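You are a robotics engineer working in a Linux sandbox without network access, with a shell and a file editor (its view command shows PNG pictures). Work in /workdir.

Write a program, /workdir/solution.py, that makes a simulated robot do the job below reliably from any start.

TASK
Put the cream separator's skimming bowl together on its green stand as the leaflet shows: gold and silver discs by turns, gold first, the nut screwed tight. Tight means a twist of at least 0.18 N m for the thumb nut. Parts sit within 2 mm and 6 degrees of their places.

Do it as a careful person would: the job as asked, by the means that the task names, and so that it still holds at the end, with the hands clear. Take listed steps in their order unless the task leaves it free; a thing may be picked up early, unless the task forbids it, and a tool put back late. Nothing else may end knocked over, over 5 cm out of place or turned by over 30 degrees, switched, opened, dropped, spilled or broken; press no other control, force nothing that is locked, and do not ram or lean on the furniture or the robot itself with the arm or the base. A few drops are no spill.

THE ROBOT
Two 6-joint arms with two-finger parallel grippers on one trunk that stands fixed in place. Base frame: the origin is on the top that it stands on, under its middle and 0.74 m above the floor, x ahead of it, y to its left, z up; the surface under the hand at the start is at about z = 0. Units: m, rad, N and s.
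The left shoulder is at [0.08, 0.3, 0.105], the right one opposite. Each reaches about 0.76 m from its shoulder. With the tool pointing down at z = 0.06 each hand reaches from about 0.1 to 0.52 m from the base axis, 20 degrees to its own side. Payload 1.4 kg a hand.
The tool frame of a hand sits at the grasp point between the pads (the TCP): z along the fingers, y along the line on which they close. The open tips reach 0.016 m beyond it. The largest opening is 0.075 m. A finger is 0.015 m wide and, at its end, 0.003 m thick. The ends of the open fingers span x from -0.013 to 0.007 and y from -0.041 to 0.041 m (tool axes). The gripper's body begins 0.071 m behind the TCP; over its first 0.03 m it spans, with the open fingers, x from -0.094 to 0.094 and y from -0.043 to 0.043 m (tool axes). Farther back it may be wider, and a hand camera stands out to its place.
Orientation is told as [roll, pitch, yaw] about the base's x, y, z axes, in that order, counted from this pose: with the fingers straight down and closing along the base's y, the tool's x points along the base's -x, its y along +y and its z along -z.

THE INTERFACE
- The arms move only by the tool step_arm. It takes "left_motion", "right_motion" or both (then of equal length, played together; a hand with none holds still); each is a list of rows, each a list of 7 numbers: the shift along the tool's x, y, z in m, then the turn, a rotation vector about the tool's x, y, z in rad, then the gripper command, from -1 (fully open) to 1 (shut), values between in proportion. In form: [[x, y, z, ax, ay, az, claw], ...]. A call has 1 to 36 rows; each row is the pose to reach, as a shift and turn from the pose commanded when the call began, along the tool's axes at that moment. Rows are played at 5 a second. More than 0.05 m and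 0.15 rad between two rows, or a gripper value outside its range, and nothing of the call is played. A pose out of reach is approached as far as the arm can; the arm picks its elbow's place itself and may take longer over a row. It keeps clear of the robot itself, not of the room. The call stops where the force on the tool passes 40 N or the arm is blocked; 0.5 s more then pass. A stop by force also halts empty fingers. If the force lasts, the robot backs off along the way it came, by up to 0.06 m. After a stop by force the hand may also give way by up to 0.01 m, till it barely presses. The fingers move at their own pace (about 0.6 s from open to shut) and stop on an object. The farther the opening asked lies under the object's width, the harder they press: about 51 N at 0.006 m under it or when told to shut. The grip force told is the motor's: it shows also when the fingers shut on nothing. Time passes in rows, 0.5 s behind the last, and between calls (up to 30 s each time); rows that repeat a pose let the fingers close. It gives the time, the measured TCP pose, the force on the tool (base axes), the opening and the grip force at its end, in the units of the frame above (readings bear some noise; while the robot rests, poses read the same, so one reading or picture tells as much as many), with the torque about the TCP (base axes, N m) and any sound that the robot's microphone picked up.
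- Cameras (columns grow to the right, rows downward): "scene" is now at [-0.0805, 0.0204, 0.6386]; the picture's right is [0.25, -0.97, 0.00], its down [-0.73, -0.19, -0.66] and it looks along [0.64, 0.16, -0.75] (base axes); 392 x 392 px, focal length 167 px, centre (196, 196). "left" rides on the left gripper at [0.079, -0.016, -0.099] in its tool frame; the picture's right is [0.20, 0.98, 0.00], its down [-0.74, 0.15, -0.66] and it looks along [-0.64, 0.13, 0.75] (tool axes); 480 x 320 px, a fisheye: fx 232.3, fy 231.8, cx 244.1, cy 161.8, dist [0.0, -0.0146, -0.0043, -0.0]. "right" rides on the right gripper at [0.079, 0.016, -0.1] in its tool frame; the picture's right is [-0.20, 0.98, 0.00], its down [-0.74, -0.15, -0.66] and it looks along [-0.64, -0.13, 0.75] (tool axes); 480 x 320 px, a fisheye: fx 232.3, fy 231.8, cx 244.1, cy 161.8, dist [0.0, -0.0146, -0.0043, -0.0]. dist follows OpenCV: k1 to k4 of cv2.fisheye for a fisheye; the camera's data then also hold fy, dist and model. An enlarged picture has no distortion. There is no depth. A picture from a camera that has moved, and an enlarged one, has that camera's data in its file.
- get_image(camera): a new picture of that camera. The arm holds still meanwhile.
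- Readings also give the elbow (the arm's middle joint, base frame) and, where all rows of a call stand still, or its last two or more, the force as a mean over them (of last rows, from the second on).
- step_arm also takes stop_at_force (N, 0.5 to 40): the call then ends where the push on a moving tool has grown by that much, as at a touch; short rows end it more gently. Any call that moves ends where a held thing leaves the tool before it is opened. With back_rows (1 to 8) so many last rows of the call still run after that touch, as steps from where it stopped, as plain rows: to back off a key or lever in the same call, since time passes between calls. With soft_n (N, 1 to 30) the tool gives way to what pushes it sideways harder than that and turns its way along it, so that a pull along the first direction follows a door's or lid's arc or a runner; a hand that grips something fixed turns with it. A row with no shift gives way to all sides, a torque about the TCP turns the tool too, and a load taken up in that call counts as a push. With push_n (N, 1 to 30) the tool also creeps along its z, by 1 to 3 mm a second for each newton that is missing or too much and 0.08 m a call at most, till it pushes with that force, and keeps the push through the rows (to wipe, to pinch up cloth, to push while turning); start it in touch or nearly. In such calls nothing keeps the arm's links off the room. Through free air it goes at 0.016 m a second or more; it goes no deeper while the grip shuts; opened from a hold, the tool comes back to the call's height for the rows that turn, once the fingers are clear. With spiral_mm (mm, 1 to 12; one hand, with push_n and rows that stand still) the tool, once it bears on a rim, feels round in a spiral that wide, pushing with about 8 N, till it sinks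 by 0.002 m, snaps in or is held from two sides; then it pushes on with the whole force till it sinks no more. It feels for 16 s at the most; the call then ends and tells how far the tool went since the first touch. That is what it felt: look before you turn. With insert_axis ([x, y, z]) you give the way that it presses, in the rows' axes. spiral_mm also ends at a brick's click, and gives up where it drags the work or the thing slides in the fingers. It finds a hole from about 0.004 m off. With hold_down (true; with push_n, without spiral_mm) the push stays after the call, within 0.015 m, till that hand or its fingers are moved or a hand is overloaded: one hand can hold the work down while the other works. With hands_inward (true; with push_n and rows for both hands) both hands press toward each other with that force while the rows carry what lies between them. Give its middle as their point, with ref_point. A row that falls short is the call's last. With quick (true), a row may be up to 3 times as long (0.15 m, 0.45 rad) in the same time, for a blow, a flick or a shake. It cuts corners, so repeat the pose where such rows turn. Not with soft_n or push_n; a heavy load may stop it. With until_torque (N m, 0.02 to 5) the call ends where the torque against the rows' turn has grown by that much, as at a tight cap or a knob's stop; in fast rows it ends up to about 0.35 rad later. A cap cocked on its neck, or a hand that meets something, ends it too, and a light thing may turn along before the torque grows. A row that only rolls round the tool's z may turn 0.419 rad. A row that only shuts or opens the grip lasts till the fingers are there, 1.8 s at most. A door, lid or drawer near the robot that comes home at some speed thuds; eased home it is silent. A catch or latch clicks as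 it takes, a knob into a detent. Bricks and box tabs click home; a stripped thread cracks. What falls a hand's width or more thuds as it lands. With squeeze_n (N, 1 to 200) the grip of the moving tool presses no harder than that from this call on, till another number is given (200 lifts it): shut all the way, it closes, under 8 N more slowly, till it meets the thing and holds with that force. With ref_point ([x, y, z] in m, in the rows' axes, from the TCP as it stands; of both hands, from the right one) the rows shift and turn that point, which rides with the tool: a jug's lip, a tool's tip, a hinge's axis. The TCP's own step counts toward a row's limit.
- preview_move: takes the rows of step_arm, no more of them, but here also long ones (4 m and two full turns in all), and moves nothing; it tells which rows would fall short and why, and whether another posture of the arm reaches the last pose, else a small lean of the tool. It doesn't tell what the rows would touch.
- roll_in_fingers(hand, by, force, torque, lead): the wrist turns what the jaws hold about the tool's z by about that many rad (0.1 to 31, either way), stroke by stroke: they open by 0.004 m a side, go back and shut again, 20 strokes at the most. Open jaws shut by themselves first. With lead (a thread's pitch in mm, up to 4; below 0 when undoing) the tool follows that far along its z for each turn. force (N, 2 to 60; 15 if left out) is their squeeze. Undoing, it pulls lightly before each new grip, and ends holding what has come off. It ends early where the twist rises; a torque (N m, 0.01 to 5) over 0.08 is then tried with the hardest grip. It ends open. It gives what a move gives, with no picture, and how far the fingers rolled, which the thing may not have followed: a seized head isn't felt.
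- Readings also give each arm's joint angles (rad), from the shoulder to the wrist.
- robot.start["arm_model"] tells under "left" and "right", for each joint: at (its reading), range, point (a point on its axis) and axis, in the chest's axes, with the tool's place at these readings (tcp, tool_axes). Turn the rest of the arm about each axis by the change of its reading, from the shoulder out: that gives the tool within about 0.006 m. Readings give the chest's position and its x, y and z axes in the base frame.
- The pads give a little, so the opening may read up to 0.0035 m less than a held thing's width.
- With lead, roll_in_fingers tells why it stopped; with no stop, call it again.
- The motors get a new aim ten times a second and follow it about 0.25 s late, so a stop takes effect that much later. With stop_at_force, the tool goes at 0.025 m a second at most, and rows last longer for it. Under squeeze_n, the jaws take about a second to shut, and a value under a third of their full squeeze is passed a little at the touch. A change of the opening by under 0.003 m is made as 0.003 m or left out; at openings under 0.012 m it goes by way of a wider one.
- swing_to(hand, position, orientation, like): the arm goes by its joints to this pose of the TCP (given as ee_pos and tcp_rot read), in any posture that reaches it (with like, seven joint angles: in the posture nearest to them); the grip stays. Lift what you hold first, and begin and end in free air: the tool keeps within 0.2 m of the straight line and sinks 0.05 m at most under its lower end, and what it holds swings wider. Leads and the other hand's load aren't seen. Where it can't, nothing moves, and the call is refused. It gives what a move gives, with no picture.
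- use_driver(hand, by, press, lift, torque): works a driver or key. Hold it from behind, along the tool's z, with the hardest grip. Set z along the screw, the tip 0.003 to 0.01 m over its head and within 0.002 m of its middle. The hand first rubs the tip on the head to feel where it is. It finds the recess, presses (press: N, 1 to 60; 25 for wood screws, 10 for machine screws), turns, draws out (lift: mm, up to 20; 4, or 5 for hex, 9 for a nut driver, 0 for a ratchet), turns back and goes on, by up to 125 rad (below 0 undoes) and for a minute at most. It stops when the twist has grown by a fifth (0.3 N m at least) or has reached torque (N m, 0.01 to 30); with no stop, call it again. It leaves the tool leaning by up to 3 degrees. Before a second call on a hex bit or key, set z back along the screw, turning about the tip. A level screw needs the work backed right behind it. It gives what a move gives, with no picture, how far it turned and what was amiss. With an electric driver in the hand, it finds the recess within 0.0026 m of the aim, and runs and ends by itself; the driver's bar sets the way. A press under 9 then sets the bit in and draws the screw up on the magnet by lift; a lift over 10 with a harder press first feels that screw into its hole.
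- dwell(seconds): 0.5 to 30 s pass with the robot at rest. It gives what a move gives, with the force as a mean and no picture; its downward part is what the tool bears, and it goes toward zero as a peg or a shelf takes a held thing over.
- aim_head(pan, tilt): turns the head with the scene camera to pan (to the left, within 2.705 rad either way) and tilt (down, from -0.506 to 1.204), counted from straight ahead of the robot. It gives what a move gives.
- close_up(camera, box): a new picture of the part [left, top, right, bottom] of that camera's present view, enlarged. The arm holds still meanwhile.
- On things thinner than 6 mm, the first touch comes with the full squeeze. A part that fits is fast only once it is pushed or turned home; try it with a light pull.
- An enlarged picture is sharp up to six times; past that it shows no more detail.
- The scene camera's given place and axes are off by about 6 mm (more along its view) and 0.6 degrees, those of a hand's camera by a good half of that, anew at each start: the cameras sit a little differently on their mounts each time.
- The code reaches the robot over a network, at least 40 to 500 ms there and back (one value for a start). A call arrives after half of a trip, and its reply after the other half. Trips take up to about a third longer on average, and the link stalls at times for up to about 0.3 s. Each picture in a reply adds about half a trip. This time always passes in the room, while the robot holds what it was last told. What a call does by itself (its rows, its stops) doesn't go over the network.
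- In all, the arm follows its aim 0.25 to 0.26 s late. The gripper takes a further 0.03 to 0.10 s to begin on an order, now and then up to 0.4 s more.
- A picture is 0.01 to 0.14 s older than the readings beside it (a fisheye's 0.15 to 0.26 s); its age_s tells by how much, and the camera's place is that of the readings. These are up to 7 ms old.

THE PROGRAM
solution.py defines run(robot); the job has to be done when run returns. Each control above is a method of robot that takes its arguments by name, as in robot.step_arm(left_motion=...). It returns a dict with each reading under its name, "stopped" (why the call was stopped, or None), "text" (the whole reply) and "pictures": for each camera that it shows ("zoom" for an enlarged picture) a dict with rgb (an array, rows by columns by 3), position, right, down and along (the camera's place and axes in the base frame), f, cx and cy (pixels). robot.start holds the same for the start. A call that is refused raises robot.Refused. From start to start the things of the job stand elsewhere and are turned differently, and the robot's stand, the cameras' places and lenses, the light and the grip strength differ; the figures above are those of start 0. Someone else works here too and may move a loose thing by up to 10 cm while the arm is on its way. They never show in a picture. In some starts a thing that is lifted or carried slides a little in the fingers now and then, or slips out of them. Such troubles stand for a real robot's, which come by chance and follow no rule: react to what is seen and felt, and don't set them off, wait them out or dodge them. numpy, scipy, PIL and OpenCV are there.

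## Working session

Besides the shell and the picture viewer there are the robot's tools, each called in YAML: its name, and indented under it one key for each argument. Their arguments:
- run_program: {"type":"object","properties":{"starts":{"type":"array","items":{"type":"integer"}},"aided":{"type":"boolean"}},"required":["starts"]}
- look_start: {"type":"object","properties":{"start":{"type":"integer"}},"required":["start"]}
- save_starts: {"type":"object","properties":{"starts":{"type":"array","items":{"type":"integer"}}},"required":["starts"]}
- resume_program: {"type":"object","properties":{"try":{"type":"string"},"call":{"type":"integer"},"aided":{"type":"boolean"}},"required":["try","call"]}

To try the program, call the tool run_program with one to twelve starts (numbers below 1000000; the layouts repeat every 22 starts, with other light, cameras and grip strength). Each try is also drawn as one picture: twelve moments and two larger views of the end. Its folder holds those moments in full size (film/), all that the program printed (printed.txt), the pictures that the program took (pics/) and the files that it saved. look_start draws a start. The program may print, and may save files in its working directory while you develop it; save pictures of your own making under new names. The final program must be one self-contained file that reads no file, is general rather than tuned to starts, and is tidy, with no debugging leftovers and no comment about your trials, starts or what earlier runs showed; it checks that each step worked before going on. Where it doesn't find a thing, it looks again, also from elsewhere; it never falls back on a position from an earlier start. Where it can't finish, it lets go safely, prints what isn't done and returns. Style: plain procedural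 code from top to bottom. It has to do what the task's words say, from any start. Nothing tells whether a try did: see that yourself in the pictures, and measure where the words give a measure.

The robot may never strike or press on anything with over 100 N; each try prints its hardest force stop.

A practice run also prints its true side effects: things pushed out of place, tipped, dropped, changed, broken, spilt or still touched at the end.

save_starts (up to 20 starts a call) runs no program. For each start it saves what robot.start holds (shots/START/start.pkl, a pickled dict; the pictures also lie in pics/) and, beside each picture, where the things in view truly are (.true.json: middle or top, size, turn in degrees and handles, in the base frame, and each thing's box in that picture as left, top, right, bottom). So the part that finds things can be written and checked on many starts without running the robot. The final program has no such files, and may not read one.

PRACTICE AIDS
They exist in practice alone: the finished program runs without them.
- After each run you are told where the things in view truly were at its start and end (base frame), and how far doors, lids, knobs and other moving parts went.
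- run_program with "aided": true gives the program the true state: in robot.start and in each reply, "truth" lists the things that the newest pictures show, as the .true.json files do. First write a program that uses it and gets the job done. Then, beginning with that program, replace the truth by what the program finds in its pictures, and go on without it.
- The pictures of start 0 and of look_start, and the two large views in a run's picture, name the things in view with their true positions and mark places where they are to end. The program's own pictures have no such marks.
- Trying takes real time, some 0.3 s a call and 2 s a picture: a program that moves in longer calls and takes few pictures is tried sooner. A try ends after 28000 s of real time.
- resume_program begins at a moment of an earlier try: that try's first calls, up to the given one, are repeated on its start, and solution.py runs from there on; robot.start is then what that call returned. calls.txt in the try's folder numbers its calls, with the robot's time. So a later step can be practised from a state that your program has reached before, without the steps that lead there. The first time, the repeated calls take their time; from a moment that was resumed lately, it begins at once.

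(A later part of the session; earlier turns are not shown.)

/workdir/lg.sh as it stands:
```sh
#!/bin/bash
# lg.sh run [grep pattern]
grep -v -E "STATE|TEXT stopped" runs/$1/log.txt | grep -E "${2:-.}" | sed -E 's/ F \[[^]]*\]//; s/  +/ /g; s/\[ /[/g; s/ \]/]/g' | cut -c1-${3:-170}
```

```bash
cd /workdir; cat src/g_steps.py
```

```text
# ---------------------------------------------------------------- taking a part and putting it on

# How each kind of part goes on: the heights at which it is lined up, each with the miss allowed there, the height of
# its hole, the height by which that is threaded, and how far over its seat it is let go.
FITS = {
    "ring": {"stops": ((OVER_SPINDLE, 0.006), (0.053, 0.001)), "hole": 0.0, "threaded": None, "drop": 0.006},
    "distributor": {"stops": ((OVER_SPINDLE, 0.0015),), "hole": 0.013, "threaded": 0.098, "drop": 0.005},
    "disc": {"stops": ((OVER_SPINDLE, 0.005), (0.094, 0.0018)), "hole": 0.014, "threaded": None, "drop": 0.01},
    "divider": {"stops": ((OVER_SPINDLE, 0.005), (0.096, 0.0015)), "hole": 0.014, "threaded": None, "drop": 0.003},
    "hood": {"stops": ((OVER_SPINDLE, 0.004), (0.085, 0.0012)), "hole": 0.06, "threaded": None, "drop": -0.002},
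    "nut": {"stops": ((OVER_SPINDLE - 0.002, 0.0012),), "hole": 0.0, "threaded": None, "drop": 0.0},
}


def assembly(stand, placed):
    """The stand with what shows of the parts that are on it, as one body."""
    kinds, gap = [kind for kind, _ in placed], [(np.nan, np.nan, 0)]
    shown = placed[kinds.index("hood"):] if "hood" in kinds else placed[1:-1][:1] + placed[-1:]
    shape = list(PROFILES["stand"])
    for kind, height in shown:
        shape += gap + [(r, z + height * 1e3, weight) for r, z, weight in PROFILES[kind]]
    discs = [height * 1e3 for kind, height in placed if kind in ("disc", "divider")]
    if len(discs) > 1 and "hood" not in kinds:
        shape += gap + [(0, discs[0], 0), (26.9, discs[0], 0), (26.9, discs[-1], 0), (0, discs[-1], 0)]
    return dict(stand, shape=shape)


def holds(arm):
    """Whether the fingers are closed on something as wide as the part that they should hold."""
    width = arm["held"]["grip"]["width"]
    return max(0.0015, width - 0.0045) < arm["width"] < width + 0.002 and arm["force"] > 5


def check_hold(arm):
    require(holds(arm), f"the {arm['held']['kind']} is not between the fingers")


def shut(robot, arm, squeeze):
    set_fingers(robot, arm, 0.0, squeeze_n=squeeze)
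    if not holds(arm):
        set_fingers(robot, arm, 0.0)
    trace("shut", arm)  #dev
    check_hold(arm)


def grasp(robot, arm, part, found, grip):
    """Shuts the fingers on the part where it was found, which centres it between them."""
    arm["held"] = in_hand(tool_pose(arm), found, part, grip)
    arm["held"]["foot"][1] = grip["aside"]
    shut(robot, arm, grip["squeeze"])


def sight_part(robot, arm, scene, part, guess, reach):
    """Finds the part with the hand's camera, and gives its pose."""
    view = look(robot, arm, [guess], 12 + reach * 1500)
    found = find_body(view, guess, (), reach, ANY_TILT) if reach > 0.01 else find_nearby(view, guess, ())
    others = [dict(other, foot=other["foot"] + found["foot"] - part["foot"]) for other in scene["parts"] + scene["pegs"]
              if other is not part and 0.02 < apart(other, part) < 0.1]
    found = best_fit([found, fit_body(view, found, others, 2.5)])
    trace("sight", arm, view, [found], guess=guess)  #dev
    require(found["score"] > 0.55 and metal_of(view, found) == part["metal"], f"the {part['kind']} is not where it was")
    return learn_offsets(arm, found, (*part["foot"][:2], part["foot"][2] if tilt_of(part) == 0 else None))


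def take(robot, arm, scene, part, grip):
    """Comes down on the part and grips it."""
    top = SPINDLE_TOP if apart(part, scene["stand"]) < 0.03 else surface_points(part)[:, 2].max() + 0.018
    hover = max(0.045, top - carried(grip_pose(part, grip), CORNER)[2])
    arm["opening"] = grip["opening"]
    found, over = part, TRAVEL_HEIGHT
    # An arm whose readings have not been corrected yet looks from higher up first.
    for height in [hover + 0.045] * (not arm["sightings"]) + [hover]:
        travel(robot, arm, raised(arm, shifted(grip_pose(found, grip), UP * height), 0.0), over)
        found, over = sight_part(robot, arm, scene, part, found, 0.03 if arm["sightings"] else 0.04), 0.0
    require(np.linalg.norm(found["axis"] - part["axis"]) < 0.3, f"the {part['kind']} does not lie as it did")
    above, near = (shifted(grip_pose(found, grip), UP * height) for height in (hover, 0.012))
    settle_at(robot, arm, near, [raised(arm, pose, 0.0) for pose in [above] + upright_line(above, near, 0.02)[:-1]])
    for looks_left in (3, 2, 1, 0):
        found = sight_part(robot, arm, scene, part, found, 0.006)
        goal = grip_pose(found, grip)
        miss = (goal - tool_pose(arm))[:2, 3]
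        trace("miss", arm, miss=miss * 1e3, roll=step_between(goal, tool_pose(arm))[3:] * 1e3)  #dev
        if np.linalg.norm(miss) < 0.002 or not looks_left:
            break
        settle_at(robot, arm, shifted(goal, UP * 0.012))
    move(robot, arm, upright_line(tool_pose(arm), shifted(goal, -UP * grip["press"]), 0.006))
    trace("down", arm, err=step_between(goal, tool_pose(arm)) * 1e3)  #dev
    grasp(robot, arm, part, found, grip)


def withdraw(robot, arm):
    """Opens the fingers in free air, draws them straight back and takes the arm aside."""
    arm["held"], here = None, tool_pose(arm)
    with suppress(Trouble):
        set_fingers(robot, arm, min(WIDEST, arm["width"] + 0.015))
    move(robot, arm, [shifted(here, -0.05 * here[:3, 2])], 0.03)
    park(robot, arm)


def hand_over(robot, giver, taker, scene, lowest):
    """Holds a fallen part up with its top toward the other hand, which takes hold of it."""
    rise(robot, giver, 0.04)
    pose, grip = plan_meeting(giver, taker, scene, lowest)
    travel(robot, giver, pose, 0.2)
    check_hold(giver)
    part = found = moved(tool_pose(giver), giver["held"])
    taker["opening"], taker["lag"] = grip["opening"], USUAL_LAG
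    try:
        for back, reach in ((0.1, 0.04), (0.06, 0.015), (0.012, 0.006)):
            settle_at(robot, taker, shifted(grip_pose(found, grip), found["axis"] * back))
            found = sight_part(robot, taker, scene, part, found, reach)
        move(robot, taker, [grip_pose(found, grip)], 0.006)
        trace("down", taker, err=step_between(grip_pose(found, grip), tool_pose(taker)) * 1e3)  #dev
        grasp(robot, taker, part["source"], found, grip)
    except Trouble:
        again(withdraw, robot, taker)
        raise


def sight_both(robot, arm, scene):
    """Finds the held part and the stand in one picture, and gives both."""
    kind, reach = arm["held"]["kind"], 0.008 if arm["stand"]["sighted"] else 0.03
    check_hold(arm)
    guess = assembly(arm["stand"], scene["placed"])
    view = look(robot, arm, [moved(tool_pose(arm), arm["held"]), guess], 6 + reach * 700)
    part = find_nearby(view, moved(tool_pose(arm), arm["held"]), [guess])
    stand = find_body(view, guess, [part], reach, tilt=0.05)
    if stand["score"] < 0.55:
        stand = best_fit([stand, find_body(view, guess, [part], 0.03, tilt=0.05)])
    trace("both", arm, view, [part, stand], guess=guess)  #dev
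    require(part["score"] > 0.42, f"the {kind} is not to be seen in the fingers")
    arm["held"], arm["stand"]["sighted"] = moved(np.linalg.inv(tool_pose(arm)), part), False
    require(stand["score"] > 0.42, "the stand is not where it was")
    stand = learn_offsets(arm, stand, (*scene["stand"]["foot"][:2], 0.0))
    return moved(tool_pose(arm), arm["held"]), stand


def line_up(robot, arm, scene, yaw, height, tolerance):
    """Brings the held part in line with the spindle at this height."""
    hole = FITS[arm["held"]["kind"]]["hole"]
    for looks in range(8):
        part, stand = sight_both(robot, arm, scene)
        meeting = min(height + hole, SPINDLE_TOP)
        arm["stand"] = dict(stand, foot=stand["foot"] + (stand["axis"] - UP) * meeting, axis=UP, sighted=True)
        miss = part["foot"] + (part["axis"] - UP) * hole - arm["stand"]["foot"]
        trace("line up", arm, miss=miss * 1e3, tilt=np.degrees(part["axis"][:2]), foot=arm["held"]["foot"] * 1e3)  #dev
        slack = 1 + 0.2 * max(0, looks - 2)
        if np.linalg.norm(miss[:2]) < tolerance * slack and tilt_of(part) < 0.035 * slack:
            return
        goal = placing_pose(arm["held"], arm["stand"], yaw, height)
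        require(joint_room(arm, shifted(goal, 0.007 * UP)) > 0, f"the {part['kind']} has turned in the fingers")
        settle_at(robot, arm, goal)
    raise Trouble(f"the {part['kind']} does not come in line with the spindle")


def bring(robot, arm, scene, lowest):
    """Lifts the held part, carries it to the spindle and lines it up; gives the yaw that it goes on with."""
    rise(robot, arm, 0.04)
    check_hold(arm)
    yaw, _ = plan_placing(arm, scene, arm["held"], lowest)
    for height, tolerance in FITS[arm["held"]["kind"]]["stops"]:
        goal = placing_pose(arm["held"], arm["stand"], yaw, height)
        if height > SPINDLE_TOP:
            goal = raised(arm, goal, goal[2, 3] + (0.002 if arm["stand"]["sighted"] else 0.012))
            travel(robot, arm, goal, goal[2, 3])
        else:
            settle_at(robot, arm, goal, upright_line(tool_pose(arm), goal, 0.012)[:-1])
        line_up(robot, arm, scene, yaw, height, tolerance)
    return yaw


def lower(robot, arm, yaw, height, stride):
    """Takes the held part straight down to this height; where it bears on an edge, feels round for the way in."""
    goal = placing_pose(arm["held"], arm["stand"], yaw, height)
    move(robot, arm, upright_line(tool_pose(arm), goal, stride))
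    trace("lowered", arm, err=(tool_pose(arm) - goal)[:3, 3] * 1e3)  #dev
    for radius in (0.003, 0.006):
        if tool_pose(arm)[2, 3] > goal[2, 3] + 0.005:
            circle = [shifted(goal, radius * np.array([np.cos(a), np.sin(a), 0])) for a in np.linspace(0, 2 * np.pi, 9)]
            move(robot, arm, circle + [goal])
            trace("wiggled", arm, err=(tool_pose(arm) - goal)[:3, 3] * 1e3)  #dev
    require(tool_pose(arm)[2, 3] < goal[2, 3] + 0.012, f"the {arm['held']['kind']} does not go down")


def let_go(robot, arm):
    set_fingers(robot, arm, min(WIDEST, arm["held"]["grip"]["width"] + 0.01))
    arm["held"] = None
    rise(robot, arm, 0.04)


def put_on(robot, arm, scene, seat):
    """Takes the held part down the spindle, to its seat or a little over it."""
    rules = FITS[arm["held"]["kind"]]
    yaw = bring(robot, arm, scene, seat + rules["drop"])
    if rules["threaded"]:
        lower(robot, arm, yaw, rules["threaded"], 0.005)
    lower(robot, arm, yaw, seat + rules["drop"], 0.007)


def sight_on_stand(robot, arm, scene, kind, height):
    """Finds a part at about this height on the stand; gives its pose over the stand's foot, and its metal."""
    stand = assembly(arm["stand"], scene["placed"])
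    view = look(robot, arm, [stand, make_body(kind, stand["foot"] + UP * height)], 12)
    both = find_body(view, assembly(arm["stand"], scene["placed"] + [(kind, height)]), (), 0.008, tilt=0.05)
    part = make_body(kind, both["foot"] + both["axis"] * height, both["axis"])
    stand = refine_body(view, dict(stand, foot=both["foot"], axis=both["axis"]), [part], 0.002, 0.02)
    part = refine_body(view, part, [stand])
    if part["score"] < 0.55:
        guesses = [dict(part, foot=stand["foot"] + stand["axis"] * z) for z in np.arange(height, SPINDLE_TOP, 0.015)]
        part = best_fit([part] + [find_body(view, guess, [stand], 0.012, ANY_TILT) for guess in guesses])
    to_stand = np.linalg.inv(make_pose(stand["foot"], frame_about(stand["axis"], [1, 0, 0])))
    found = moved(to_stand, part)
    if kind == "nut":
        # The distance of so small a part is uncertain; the spindle that it is on tells it.
        ray = unit(found["foot"] + UP * 0.007 - carried(to_stand, view["eye"]))
        found["foot"] = found["foot"] - ray * np.clip(found["foot"][:2] @ ray[:2] / (ray[:2] @ ray[:2]), -0.005, 0.005)
    trace("on stand", arm, view, [part, stand], foot=(found["foot"] - UP * height) * 1e3, tilt=np.degrees(found["axis"][:2]), metal=str(metal_of(view, part)))  #dev
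    return dict(found, metal=metal_of(view, part))


def is_seated(found, metal, seat):
    return found["score"] > 0.5 and found["metal"] == metal and tilt_of(found) < 0.08 and np.linalg.norm(found["foot"] - UP * seat) < 0.0023


# ---------------------------------------------------------------- screwing the nut on

# A light grip, which slips before it does harm; the rise in torque that ends a stroke; the most that the wrist reads
# on a nut that runs freely; and the reading that the nut is tightened to: the 0.18 N m asked for, the wrist's friction
# and a good margin.
LIGHT_GRIP = 0.0265
RUNNING_TORQUE = 0.2
FREE_READING = 0.15
TIGHT_READING = 0.5


def yaw_of(arm):
    pose = tool_pose(arm)
    return np.arctan2(-pose[0, 1], pose[1, 1])


def swing(robot, arm, start, end, height, wait=0, **options):
    """After waiting some rows for the fingers, swings the hand about the spindle; tells whether the torque ended that."""
    yaws = [start] * wait + list(np.linspace(start, end, int(abs(end - start) / 0.26) + 2)[1:])
    return move(robot, arm, [placing_pose(arm["held"], arm["stand"], yaw, height) for yaw in yaws], 0.1, quick=True, **options)


def start_nut(robot, arm, scene, seat):
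    """Sets the held nut on the spindle's tip and gives it a first turn."""
    yaw = bring(robot, arm, scene, seat)
    move(robot, arm, upright_line(tool_pose(arm), placing_pose(arm["held"], arm["stand"], yaw, THREAD_TOP - 0.005), 0.005))
    require(is_seated(sight_on_stand(robot, arm, scene, "nut", THREAD_TOP), None, THREAD_TOP), "the nut does not sit on the thread")
    swing(robot, arm, yaw, turning_range(arm, arm["stand"], arm["held"])[0], THREAD_TOP - 0.004, until_torque=RUNNING_TORQUE)


def run_down(robot, arm, scene, height, seat):
    """Turns the nut down the thread stroke by stroke, looking how far it has come, and tightens it on its seat."""
    (low, high), stops = turning_range(arm, arm["stand"], arm["held"]), 0
    for stroke in range(int(16 * np.pi / max(high - low, 0.5)) + 6):
        arm["opening"] = 0.05
        swing(robot, arm, yaw_of(arm), high, height, 1, squeeze_n=200)
        arm["opening"] = LIGHT_GRIP
        stopped = swing(robot, arm, high, low, height - 0.001, 2, until_torque=RUNNING_TORQUE)
        check_hold(arm)
        height = max(seat, height - THREAD_PITCH * (high - yaw_of(arm)) / (2 * np.pi))
        trace("stroke", arm, height=height * 1e3, yaw=np.degrees(yaw_of(arm)), nut=robot.nut())  #dev
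        if stopped or stroke % 5 == 2 or height == seat:
            nut = sight_on_stand(robot, arm, scene, "nut", height)
            height = nut["foot"][2] if nut["score"] > 0.5 else height
        if height < seat + (0.0012 if stopped else 0.0001) and tighten(robot, arm, (low + high) / 2, seat):
            return
        stops = stops + 1 if stopped and yaw_of(arm) > high - 0.6 else 0
        require(stops < 4, "the nut jams on the thread")
    raise Trouble("the nut does not run down")


def tighten(robot, arm, middle, seat):
    """Turns the nut on in small steps with the hardest grip, till it stands the full torque; False if it runs freely."""
    for _ in range(5):
        yaw, arm["opening"] = middle + 0.35, 0.05
        swing(robot, arm, yaw_of(arm), yaw, seat, 1)
        shut(robot, arm, 200)
        torque, firm = 0.0, 0
        while firm < 2 and yaw > middle - 0.45:
            yaw -= np.clip((TIGHT_READING - torque) / 6 + 0.01, 0.01, 0.08)
            move(robot, arm, [placing_pose(arm["held"], arm["stand"], yaw, seat)])
            torque = arm["torque"]
            firm += torque > TIGHT_READING
            trace("tighten", arm, aim=np.degrees(yaw), yaw=np.degrees(yaw_of(arm)), nut=robot.nut())  #dev
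        if firm or torque < FREE_READING:
            return firm > 0
    raise Trouble("the nut does not come tight")
```

```bash
cd /workdir; cat src/h_run.py; cat build.py; cat tmp/sol_dev.py; cat tmp/sol_fall.py
```

```text
# ---------------------------------------------------------------- the job

def free_spot(arm, scene):
    """The tool's pose that stands the held part on the nearest free, level spot."""
    held, choices = arm["held"], []
    things = [thing for thing in scene["parts"] if thing is not held["source"]] + scene["pegs"] + [scene["stand"]]
    for x, y in itertools.product(np.arange(0.2, 0.5, 0.02), np.arange(-0.34, 0.35, 0.02)):
        spot = resting(scene, make_body(held["kind"], [x, y, 0]))
        free = min([abs(beyond(block, spot["foot"][:2])) for block in scene["blocks"]] + [room_at(scene, spot["foot"]) - 0.03]
                   + [apart(thing, spot) - radius_of(thing) - 0.01 for thing in things]) - radius_of(held)
        goal = placing_pose(held, spot, outward_yaw(arm, spot["foot"]), -0.001)
        room = min(joint_room(arm, goal), joint_room(arm, shifted(goal, UP * 0.05)))
        choices.append((min(free / 0.03, room / 0.2, 1) - np.linalg.norm((goal - tool_pose(arm))[:2, 3]), goal))
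    return max(choices, key=lambda choice: choice[0])[1]


def set_down(robot, arm, scene):
    """Puts the held part down; one that is held by its foot goes back to where it lay."""
    held = arm["held"]
    goal = grip_pose(held["source"], held["grip"]) if held["grip"]["at_foot"] else free_spot(arm, scene)
    travel(robot, arm, shifted(goal, UP * 0.04), OVER_SPINDLE + 0.04)
    move(robot, arm, upright_line(tool_pose(arm), goal, 0.006))
    let_go(robot, arm)


def over_stand(arm):
    """The height of the held part if it is on the spindle or over it, else None."""
    part = moved(tool_pose(arm), arm["held"])
    return part["foot"][2] if apart(part, arm["stand"]) < 0.03 else None


def free_hand(robot, arms, arm, scene):
    """Leaves the hand empty and above the work, whatever it was doing. A nut that is on its thread stays there."""
    if arm["held"] is not None and holds(arm):
        height = over_stand(arm)
        if height is None or arm["held"]["kind"] != "nut" or height > THREAD_TOP - 0.001:
            rise(robot, arm, 0.02 if height is None else max(0.0, OVER_SPINDLE + 0.005 - height))
            if not arm["stand"]["sighted"]:
                survey(robot, arms, scene)
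            set_down(robot, arm, scene)
            return
    arm["held"] = None
    if tool_pose(arm)[2, 3] < TRAVEL_HEIGHT:
        set_fingers(robot, arm, min(WIDEST, max(arm["opening"], arm["width"] + 0.012)))
        rise(robot, arm, 0.04)


def inspect(robot, arm, scene, kind, seat):
    """Looks at the stand afresh, from a little to one side."""
    yaw = outward_yaw(arm, arm["stand"]["foot"]) + 0.3 * SIDE[arm["hand"]]
    arm["opening"] = WIDEST
    travel(robot, arm, raised(arm, make_pose(arm["stand"]["foot"] + UP * OVER_SPINDLE, tool_axes(yaw, 0.3)), 0.0))
    return sight_on_stand(robot, arm, scene, kind, seat)


def find_parts(robot, arms, scene, kind, metal):
    """The parts of this sort; where none is known, looks with the head and then with the hands."""
    if not alike(scene["parts"], kind, metal):
        survey(robot, arms, scene)
    if not alike(scene["parts"], kind, metal):
        search_from_above(robot, arms, scene, kind, metal)
    require(alike(scene["parts"], kind, metal), f"no {metal + ' ' if metal else ''}{kind} is to be found")
    return alike(scene["parts"], kind, metal)


def choose(arms, scene, parts, seat):
    """The part that is best to take, with the hand and the grip for it; a hand that is at work already is preferred."""
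    kind = parts[0]["kind"]
    plans = [(*plan_grip(arm, scene, part, seat + FITS[kind]["drop"]), arm, part) for part in parts for arm in arms]
    grip, merit, arm, part = max(plans, key=lambda plan: plan[1] + 0.2 * (tool_pose(plan[2])[0, 3] > 0.3))
    trace("PART", arm, kind=f"{kind} {part['metal']}", foot=part["foot"] * 1e3, tilt=np.degrees(tilt_of(part)), grip=np.r_[np.degrees([grip["yaw"], np.arctan2(grip["tool"][0, 2], -grip["tool"][2, 2])]), carried(grip["tool"], CORNER)[2] * 1e3, grip["aside"] * 1e3] if grip else 0, merit=merit)  #dev
    return arm, part, grip if merit > LEAST_MERIT else None


def fit_part(robot, arm, scene, part, seat):
    """Puts the held part on; screws the nut tight."""
    if part["kind"] != "nut":
        put_on(robot, arm, scene, seat)
    elif apart(part, scene["stand"]) < 0.01:
        run_down(robot, arm, scene, part["foot"][2], seat)
    else:
        start_nut(robot, arm, scene, seat)
        run_down(robot, arm, scene, THREAD_TOP, seat)
    let_go(robot, arm)


def again(action, *arguments):
    """Does something that a mishap may cut short, beginning anew up to twice."""
    for tries_left in (2, 1, 0):
        try:
            return action(*arguments)
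        except Trouble as trouble:
            trace("TROUBLE", text=f"in {action.__name__}: {trouble}")  #dev
            require(tries_left, str(trouble))


def do_step(robot, arms, scene, kind, metal, seat):
    """Gets one part onto its seat; after a mishap, looks where it has got to and tries anew."""
    astray = []
    for _ in range(8):
        arm, part, grip = choose(arms, scene, astray or again(find_parts, robot, arms, scene, kind, metal), seat)
        other = arms[arm is arms[0]]
        again(park, robot, other)
        try:
            require(grip, f"there is no room to grip the {kind}")
            take(robot, arm, scene, part, grip)
            if grip["at_foot"]:
                hand_over(robot, arm, other, scene, seat + FITS[kind]["drop"])
                arm, other = other, arm
                again(withdraw, robot, other)
            fit_part(robot, arm, scene, part, seat)
            found, finished = sight_on_stand(robot, arm, scene, kind, seat), True
        except Trouble as trouble:
            print(f"Trying again: {trouble}")
            trace("TROUBLE", arm, text=str(trouble))  #dev
            near_stand = apart({"foot": tool_pose(arm)[:3, 3]}, arm["stand"]) < 0.1
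            again(free_hand, robot, arms, arm, scene)
            found, finished = {"score": 0.0} if near_stand or astray else None, False
        if found and not is_seated(found, metal, seat):
            found = again(inspect, robot, arm, scene, kind, seat)
        if found and is_seated(found, metal, seat) and (finished or kind != "nut"):
            scene["parts"] = [thing for thing in scene["parts"] if thing is not part]
            return
        scene["failures"].append((part, arm["hand"], grip["yaw"] if grip else 0.0))
        on_stand = found and found["score"] > LEAST_SCORE[kind] and found["metal"] == metal and found["foot"][2] > seat - 0.002
        astray = [dict(found, foot=found["foot"] + scene["stand"]["foot"])] if on_stand else []
        scene["parts"] = [thing for thing in scene["parts"] if astray and thing is not part]
    raise Trouble(f"the {kind} does not go on")


def run(robot):
    arms, scene = [make_arm(robot, hand) for hand in SIDE], {"placed": [], "parts": [], "failures": []}
    try:
        for arm in arms:
            again(calibrate_camera, robot, arm)
            again(park, robot, arm)
        for kind, metal, seat in STEPS:
            do_step(robot, arms, scene, kind, metal, seat)
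            scene["placed"].append((kind, seat))
        print("The bowl is together and its nut is tight.")
    except (Trouble, robot.Refused) as trouble:
        print(f"Stopped: {trouble}. Not done:", ", ".join(kind for kind, _, _ in STEPS[len(scene["placed"]):]))
    for arm in arms:
        try:
            again(free_hand, robot, arms, arm, scene)
            again(park, robot, arm)
        except Trouble as trouble:
            print(f"The {arm['hand']} hand could not be taken aside: {trouble}")
import glob,sys
src=''.join(open(f).read() for f in sorted(glob.glob('/workdir/src/[a-z]_*.py')))
open('/workdir/core.py','w').write(src)
open('/workdir/final.py','w').write(''.join(l for l in src.splitlines(True) if not l.rstrip().endswith('#dev')))
import sys; sys.path.insert(0,'/workdir')
from devtools import *
import traceback
def run(robot):
    spy=Spy(robot)
    try: core.run(spy)
    except Exception: spy.say(traceback.format_exc())
    spy.save()
import sys; sys.path.insert(0,'/workdir')
from devtools import *
import traceback
class End(Exception): pass
def tip_pose(arm,scene,place,tilt):
    """a low pose in which the held part is tilted so far"""
    held=arm['held'];rng=np.random.default_rng(1);best=[]
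    hp=np.vstack([hand_points(WIDEST,held['grip']['width']),WRIST,WRIST+[.04,0,0],WRIST-[.04,0,0]]);pp=surface_points(held)
    for R in Rotation.random(30000,random_state=1).as_matrix():
        t=np.degrees(np.arccos((R@held['axis'])[2]))
        if abs(t-tilt)>8: continue
        z=max(.045-(hp[-41:]@R.T)[:,2].min(),.015-(hp@R.T)[:,2].min(),.012-(pp@R.T)[:,2].min())
        m=R@middle_of(held);pose=make_pose([place[0]-m[0],place[1]-m[1],z],R)
        if min(joint_room(arm,pose),joint_room(arm,shifted(pose,UP*.06)))>.1:
            c=clearance(scene,make_body('disc',[*place,0]),[pose],held['source'],held['grip'])[0]
            best.append((z+m[2]+10*max(0,.015-c),pose))
    return min(best,key=lambda b:b[0]) if best else (9,None)
def run(robot):
    spy=Spy(robot);lay=which_layout(robot);S=list(STEPS)
    plan={6:([0,1,2,3],{1:[80],2:[108,108],3:['over']}),10:([0,1,11],{0:['drop'],1:['lift'],2:[80]}),
          11:([0,1,2,3,4],{1:['drop'],2:['drop','drop'],3:['over','lift'],4:['drop']}),13:([0,1,11,12],{0:['over'],2:['lift'],3:['drop']})}[lay]
    order,tricks=plan
    STEPS[:]=[S[i] if i!=10 else ('divider',None,DISC_SEATS[0]) for i in order]+[S[i] for i in range(13) if i not in order]
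    if 0 not in order:
        STEPS.insert(0,STEPS.pop([s[0] for s in STEPS].index('ring')));tricks={k+1:v for k,v in tricks.items()};order=[0]+order
    core.keep=lambda s:0
    fit,step=core.fit_part,core.do_step
    def fit_part(robot,arm,scene,part,seat):
        todo=tricks.get(len(scene['placed']))
        trick=todo.pop(0) if todo and tilt_of(part)<1 else None
        if trick is None: return fit(robot,arm,scene,part,seat)
        rise(robot,arm,.04)
        if trick=='lift': pass
        elif trick=='over':
            yaw,_=plan_placing(arm,scene,arm['held'],seat);goal=raised(arm,shifted(placing_pose(arm['held'],arm['stand'],yaw,OVER_SPINDLE+.01),np.array([-.006,.008,0])),0);travel(robot,arm,goal,goal[2,3])
        elif trick=='drop':
            here=tool_pose(arm);goal=raised(arm,make_pose((here[:3,3]+scene['stand']['foot'])/2,here[:3,:3]))
            travel(robot,arm,goal)
        else:
            cost,goal=min((tip_pose(arm,scene,p,trick) for p in((.26,.04),(.3,.04),(.22,.04),(.26,.0))),key=lambda b:b[0])
            spy.say('tip cost',cost)
            travel(robot,arm,shifted(goal,UP*.05),.2);move(robot,arm,[goal],.01)
        spy.say('SABOTAGE',trick,np.round(middle_of(moved(tool_pose(arm),arm['held']))*1e3))
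        set_fingers(robot,arm,WIDEST);arm['held']=None
        rise(robot,arm,.05)
        raise Trouble('let fall on purpose')
    def do_step(robot,arms,scene,*a):
        if len(scene['placed'])==len(order): raise Trouble('end of the experiment')
        step(robot,arms,scene,*a)
    sv=core.survey
    def survey(robot,arms,scene):
        sv(robot,arms,scene)
        spy.say('TRUTH',[(o['name'],o['centre'],o['tilt']) for o in spy.truth if o['name'] in KIND and o['tilt']>25])
        spy.say('FALLEN',[(p['kind'],np.round(middle_of(p),3).tolist(),round(np.degrees(tilt_of(p))),round(p['score'],2)) for p in scene['parts'] if is_fallen(p)])
    core.fit_part,core.do_step,core.survey=fit_part,do_step,survey
    try: core.run(spy)
    except Exception: spy.say(traceback.format_exc())
    spy.save()
```

```bash
cd /workdir; ls runs/024_start57 runs/024_start57/film; ./lg.sh runs/024_start57 "SABOT|TRUTH|FALLEN|TROUBLE|PART" 220 | head -60; cat devtools.py
```

```text
runs/024_start57:
calls.txt
film
film.png
log.pkl
log.txt
pics
printed.txt
solution.py

runs/024_start57/film:
00_0s.png
01_62s.png
02_84s.png
03_128s.png
04_167s.png
05_304s.png
06_401s.png
07_586s.png
08_747s.png
09_1060s.png
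10_1259s.png
11_1458s.png
import json,glob,pickle,time
import numpy as np, cv2
import core
from core import *
KIND={'plain disc':'disc','studded disc':'disc','dividing disc':'divider','distributor':'distributor','bowl hood':'hood','thumb nut':'nut','rubber ring':'ring','bowl stand':'stand'}
def truth_of(s):
    T={}
    for f in glob.glob(f'/workdir/shots/{s}/pics/*.true.json'):
        j=json.load(open(f));j=j['things'] if isinstance(j,dict) else j
        for o in j: T[(o['name'],tuple(o['centre']))]=o
    return list(T.values())
PEGS={'disc board':[(x,y) for x in(-.09,0,.09) for y in(-.045,.045)],'hood board':[(x,.086) for x in(-.09,0,.09)]}
def scene_from_truth(T):
    S=dict(parts=[],pegs=[],blocks=[],walls=[])
    for o in T:
        if o['name'] in PEGS:
            a=np.radians(o['yaw']+90);R=turn_about(2,a);c=np.array([*o['centre'][:2],BOARD_TOP])
            S['blocks'].append(dict(middle=c[:2],yaw=a,size=np.array([o['size'][1],o['size'][0],BOARD_TOP])))
            S['pegs']+=[make_body('peg',c+R@[*p,0]) for p in PEGS[o['name']]]
            if o['name']=='hood board':
                for y in(-.016,.008): S['blocks'].append(dict(middle=(c+R@[-.09,y,0])[:2],yaw=a,size=np.array([.085,.006,.017])))
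    boards=[b for b in S['blocks'] if b['size'][0]>.2]
    for o in T:
        if o['name']=='bowl stand':
            S['stand']=make_body('stand',[*o['centre'][:2],0]);S['blocks'].append(dict(middle=np.array(o['centre'][:2]),yaw=np.radians(o['yaw']),size=np.array([.15,.11,.01])))
        elif o['name'] in KIND:
            k=KIND[o['name']];H=max(p[1] for p in PROFILES[k])*1e-3;c=np.array(o['centre']);ax=UP
            if o['tilt']>2:
                best=None
                for b in boards:
                    R=turn_about(2,b['yaw'])[:2,:2];l=(c[:2]-b['middle'])@R;e=np.abs(l)-b['size'][:2]/2
                    d=np.sign(l)*(np.maximum(e,0) if (e>0).all() else (e==e.max()))
                    if best is None or abs(e.max())<best[0]: best=abs(e.max()),unit(R@d)
                t=np.radians(o['tilt']);ax=np.array([*(best[1]*np.sin(t)),np.cos(t)])
            b=make_body(k,c-ax*H/2,ax);b['colour']={'plain disc':'silver','studded disc':'gold'}.get(o['name']);b['name']=o['name']
            low=b['foot'][2]-PROFILES[k][1][0]*1e-3*np.sin(tilt_of(b));lv=np.array([0,.008,.017 if k=='ring' else .018])
            b['foot'][2]+=lv[np.abs(lv-low).argmin()]-low
            S['parts'].append(b)
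    return S
def draw(view,bodies,scale=2):
    im=cv2.resize(view["rgb"],None,fx=scale,fy=scale,interpolation=cv2.INTER_CUBIC)
    for b in bodies:
        for u in edges_in_view(view,b,[o for o in bodies if o is not b],2.5)[1]:
            cv2.circle(im,tuple(int(round(x)) for x in ((u+.5)*scale-.5)*16),16,(0,255,255),-1,cv2.LINE_AA,4)
    cv2.putText(im,' '.join('%.2f'%b.get('score',0) for b in bodies),(5,30),0,1.1,(255,0,255),3)
    return im
def montage(ims,cols,path,size=None):
    size=size or max(i.shape[0] for i in ims)
    ims=[cv2.resize(i,(size,size),interpolation=cv2.INTER_AREA) for i in ims]
    ims+=[ims[0]*0]*(-len(ims)%cols)
    cv2.imwrite(path,np.vstack([np.hstack(ims[k:k+cols]) for k in range(0,len(ims),cols)])[...,::-1])

class Spy:
    """logs every call"""
    def __init__(s,robot):
        s.r=robot;s.start=robot.start;s.Refused=robot.Refused;s.calls=[];s.views=[];s.n=0;s.last=robot.start;s.truth=robot.start.get('truth');s.pic=None
        s.f=open('log.txt','w');core.trace=s.trace;core.snap=s.snap;core.keep=s.keep;s.t0=time.process_time()
    def __getattr__(s,name):
        def call(**k):
            r=getattr(s.r,name)(**k);s.n+=1
            s.calls.append((name,k,{a:b for a,b in r.items() if a!='pictures'}))
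            if 'clock' in r and name!='close_up': s.last=r
            if r.get('truth'): s.truth=r['truth']
            if r.get('stopped'): s.say('STOPPED',r['stopped'])
            if 'out of reach' in r['text'] and name!='preview_move': s.say('REACH',[l for l in r['text'].splitlines() if 'out of reach' in l])
            extra=[l for l in r['text'].splitlines() if not l.startswith(('clock','left','right','chest','head','pictures','truth','zoom')) and l.strip()]
            if extra and name!='close_up': s.say('TEXT',' | '.join(extra)[:300])
            return r
        return call
    def say(s,*a): print(f"[{s.n} {s.last.get('clock')}]",*a,file=s.f,flush=True)
    def trace(s,tag,arm=None,view=None,bodies=(),guess=None,**k):
        o=[tag]
        if tag in('PART','TROUBLE'): s.save(False)
        if arm:
            h=arm['hand'];o+=[h[0].upper()]
            if view is None:
                o+=['w%.1f g%.0f'%(arm['width']*1e3,arm['force']),'F',s.last.get(h+'_contact_force'),'lag',np.round((arm['aim']-pose_at(h,arm['joints']))[:3,3]*1e3,1)]
        for b in bodies if tag!='parts' or len(bodies)!=14 else ():o+=[b['kind'],'%.2f'%b.get('score',0)]
        if guess is not None: o+=['d',np.round((bodies[-1]['foot']-guess['foot'])*1e3,1),'ax',np.round(np.degrees(bodies[-1]['axis'][:2]),1)]
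        for a,b in k.items(): o+=[a,np.round(b,1) if not isinstance(b,str) else b]
        if view is not None:
            o.insert(0,f'v{len(s.views)}')
            s.views.append(dict(tag=tag,n=s.n,view={a:view[a] for a in('rgb','f','centre','eye','axes')},bodies=[{a:c for a,c in b.items() if a not in('source','info')} for b in bodies],guess=guess,truth=s.truth,arm=arm and {a:arm[a] for a in('hand','joints','offsets','mount','aim','width')}))
        s.say(*o)
    def snap(s,robot,arm,bodies,tag):
        if getattr(s,'snaps',True): s.trace(tag,arm,look(robot,arm,bodies),bodies)
    def nut(s):
        t={o['name']:o for o in s.truth or []};n=t.get('thumb nut',{});return str((n.get('foot_top_z'),n.get('yaw'),s.last.get('left_wrist_torque',[0]*3)[2],s.last.get('right_wrist_torque',[0]*3)[2]))
    def keep(s,state):
        pickle.dump(state,open(f'state{s.n}.pkl','wb'));s.say('STATE')
    def save(s,end=True):
        if not end: return
        s.say('cpu',round(time.process_time()-s.t0,1))
        pickle.dump(dict(calls=s.calls,views=s.views),open('log.pkl','wb'))
def review(e):
    v=e['view'];w=make_view(dict(rgb=v['rgb'],f=v['f'],cx=v['centre'][0]+.5,cy=v['centre'][1]+.5),make_pose(v['eye'],v['axes']));return w
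def which_layout(robot):
    p=[o['centre'][:2] for o in robot.start['truth'] if o['name']=='bowl stand'][0]
    return min(range(20),key=lambda s:np.linalg.norm(np.array([o['centre'][:2] for o in truth_of(s) if o['name']=='bowl stand'][0])-p))

def pic_calls(run):
    calls=[l.split() for l in open(f'/workdir/runs/{run}/calls.txt')]
    cu=[int(c[0]) for c in calls if c[3]=='close_up']
    files=sorted(glob.glob(f'/workdir/runs/{run}/pics/*_zoom.png'))
    return dict(zip(cu,files))
def load_pic(f):
    j=json.load(open(f[:-3]+'json'));j={k:np.array(v) if isinstance(v,list) else v for k,v in j.items()};j['rgb']=cv2.imread(f)[...,::-1].copy();return j
class Replay:
    """serves the close-ups of an earlier try from a call on"""
    def __init__(s,run,call):
        s.m=pic_calls(run);s.todo=[c for c in s.m if c>=call]
        s.start=dict(pictures={c:load_pic(f'/workdir/runs/{run}/pics/000_{c}.png') for c in('scene','left','right')})
    def aim_head(s,**k): pass
    def close_up(s,**k): return dict(pictures=dict(zoom=load_pic(s.m[s.todo.pop(0)])))
def pano(run,call): return head_view(Replay(run,call),TABLE_MIDDLE)
def hand_view(run,call):
    p=load_pic(pic_calls(run)[call]);return make_view(p,camera_pose(p))grep: runs/runs/024_start57/log.txt: No such file or directory
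```

```bash
cd /workdir; cat lg.sh; ./lg.sh 024_start57 "SABOT|TRUTH|FALLEN|TROUBLE|PART" 220 | head -40; cat tools_m.py; cat show.py
```

```text
#!/bin/bash
# lg.sh run [grep pattern]
grep -v -E "STATE|TEXT stopped" runs/$1/log.txt | grep -E "${2:-.}" | sed -E 's/ F \[[^]]*\]//; s/  +/ /g; s/\[ /[/g; s/ \]/]/g' | cut -c1-${3:-170}
[15 28.5] TRUTH []
[15 28.5] FALLEN []
[15 28.5] PART L w75.1 g0 lag [1.2 0.6 0.6] kind ring None foot [269.2 -216.7 17.] tilt 0.0 grip [-68. 45. 0.5 29.6] merit 3.3
[25 77.1] SABOTAGE over [386. 33. 141.]
[27 80.6] TROUBLE L w75.1 g0 lag [-1.6 0.7 -1.3] text let fall on purpose
[29 83.7] PART L w75.1 g0 lag [1.4 -1.8 2.3] kind ring None foot [408.5 16.4 42.6] tilt 0.1 grip [-39.1 45. 0.5 -29.6] merit 3.3
[48 127.8] PART L w15.1 g0 lag [-0.9 -0.1 1.6] kind distributor None foot [363.4 -216.1 8.] tilt 0.0 grip [-59.6 40. 18. 0.] merit 1.8
[72 168.7] TRUTH []
[72 168.7] FALLEN []
[90 264.6] TROUBLE text in find_parts: no hood is to be found
[97 266.0] TRUTH []
[97 266.0] FALLEN []
[115 362.1] TROUBLE text in find_parts: no hood is to be found
[122 363.6] TRUTH []
[122 363.6] FALLEN []
[125 408.7] PART R w75.1 g0 lag [1.5 -1. -0.] kind hood None foot [469.3 -165.2 40.] tilt 90.7 grip [58.2 130.7 7.3 0.] merit -5.7
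[127 413.9] TROUBLE R w75.1 g0 lag [0.7 -1.4 -2.] text the hood is not where it was
[137 425.9] TRUTH []
[137 425.9] FALLEN []
[149 501.4] PART L w30.8 g0 lag [1.2 0.6 -1.] kind hood None foot [346.9 111.6 42.8] tilt 100.3 grip [6.7 140.3 9. 0.] merit 1.1
[151 506.2] TROUBLE L w75.1 g0 lag [0.3 -1.3 -0.1] text the hood is not where it was
[161 517.1] TRUTH []
[161 517.1] FALLEN []
[173 593.8] PART L w75.1 g0 lag [0.4 0.6 -0.8] kind hood None foot [475.3 157.3 38.5] tilt 88.0 grip [-99. 107.6 3.2 0.] merit -5.0
[175 601.0] TROUBLE L w75.1 g0 lag [-1.8 -1.4 -0.9] text the hood is not where it was
[185 614.3] TRUTH []
[185 614.3] FALLEN []
[203 707.7] TROUBLE text in find_parts: no hood is to be found
[210 709.1] TRUTH []
[210 709.1] FALLEN []
[222 785.6] PART R w75.1 g0 lag [0.2 -1.3 1.1] kind hood None foot [348.2 113.4 41.4] tilt 99.9 grip [5.1 139.9 8.9 0.] merit 1.0
[224 792.2] TROUBLE R w75.1 g0 lag [-0. 1.7 3.3] text the hood is not where it was
[236 811.3] TRUTH []
[236 811.3] FALLEN []
[254 911.4] PART L w75.1 g0 lag [1.2 1. -0.6] kind hood None foot [505.8 -504.4 38.5] tilt 101.9 grip 0 merit -inf
[254 911.4] TROUBLE L w75.1 g0 lag [1.2 1. -0.6] text there is no room to grip the hood
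[261 912.8] TRUTH []
[261 912.8] FALLEN []
[279 1014.0] TROUBLE text in find_parts: no hood is to be found
[286 1015.4] TRUTH []
import sys, numpy as np
from PIL import Image
# montage: out cols scale files...
out, cols, scale = sys.argv[1], int(sys.argv[2]), float(sys.argv[3])
ims=[Image.open(f).convert('RGB') for f in sys.argv[4:]]
ims=[i.resize((int(i.width*scale),int(i.height*scale)),Image.LANCZOS) for i in ims]
w=max(i.width for i in ims); h=max(i.height for i in ims)
rows=(len(ims)+cols-1)//cols
M=Image.new('RGB',(w*cols,h*rows))
for k,i in enumerate(ims): M.paste(i,((k%cols)*w,(k//cols)*h))
M.save(out)
# show.py run_dir idx-spec [cols size plain]
import sys; from devtools import *
L=pickle.load(open(f'runs/{sys.argv[1]}'+'/log.pkl','rb'))['views'];idx=[]
for p in sys.argv[2].split(','):
    a=p.split('-');idx+=list(range(int(a[0]),min(len(L),int(a[-1])+1)))
cols=int(sys.argv[3]) if len(sys.argv)>3 else 5;size=int(sys.argv[4]) if len(sys.argv)>4 else 320
ims=[]
for i in idx:
    e=L[i];im=draw(review(e),[] if len(sys.argv)>5 else e['bodies']);cv2.putText(im,f"{i} {e['tag']}",(5,im.shape[0]-15),0,1.3,(255,255,0),3);ims.append(im)
montage(ims,cols,'tmp/a.png',size)
```

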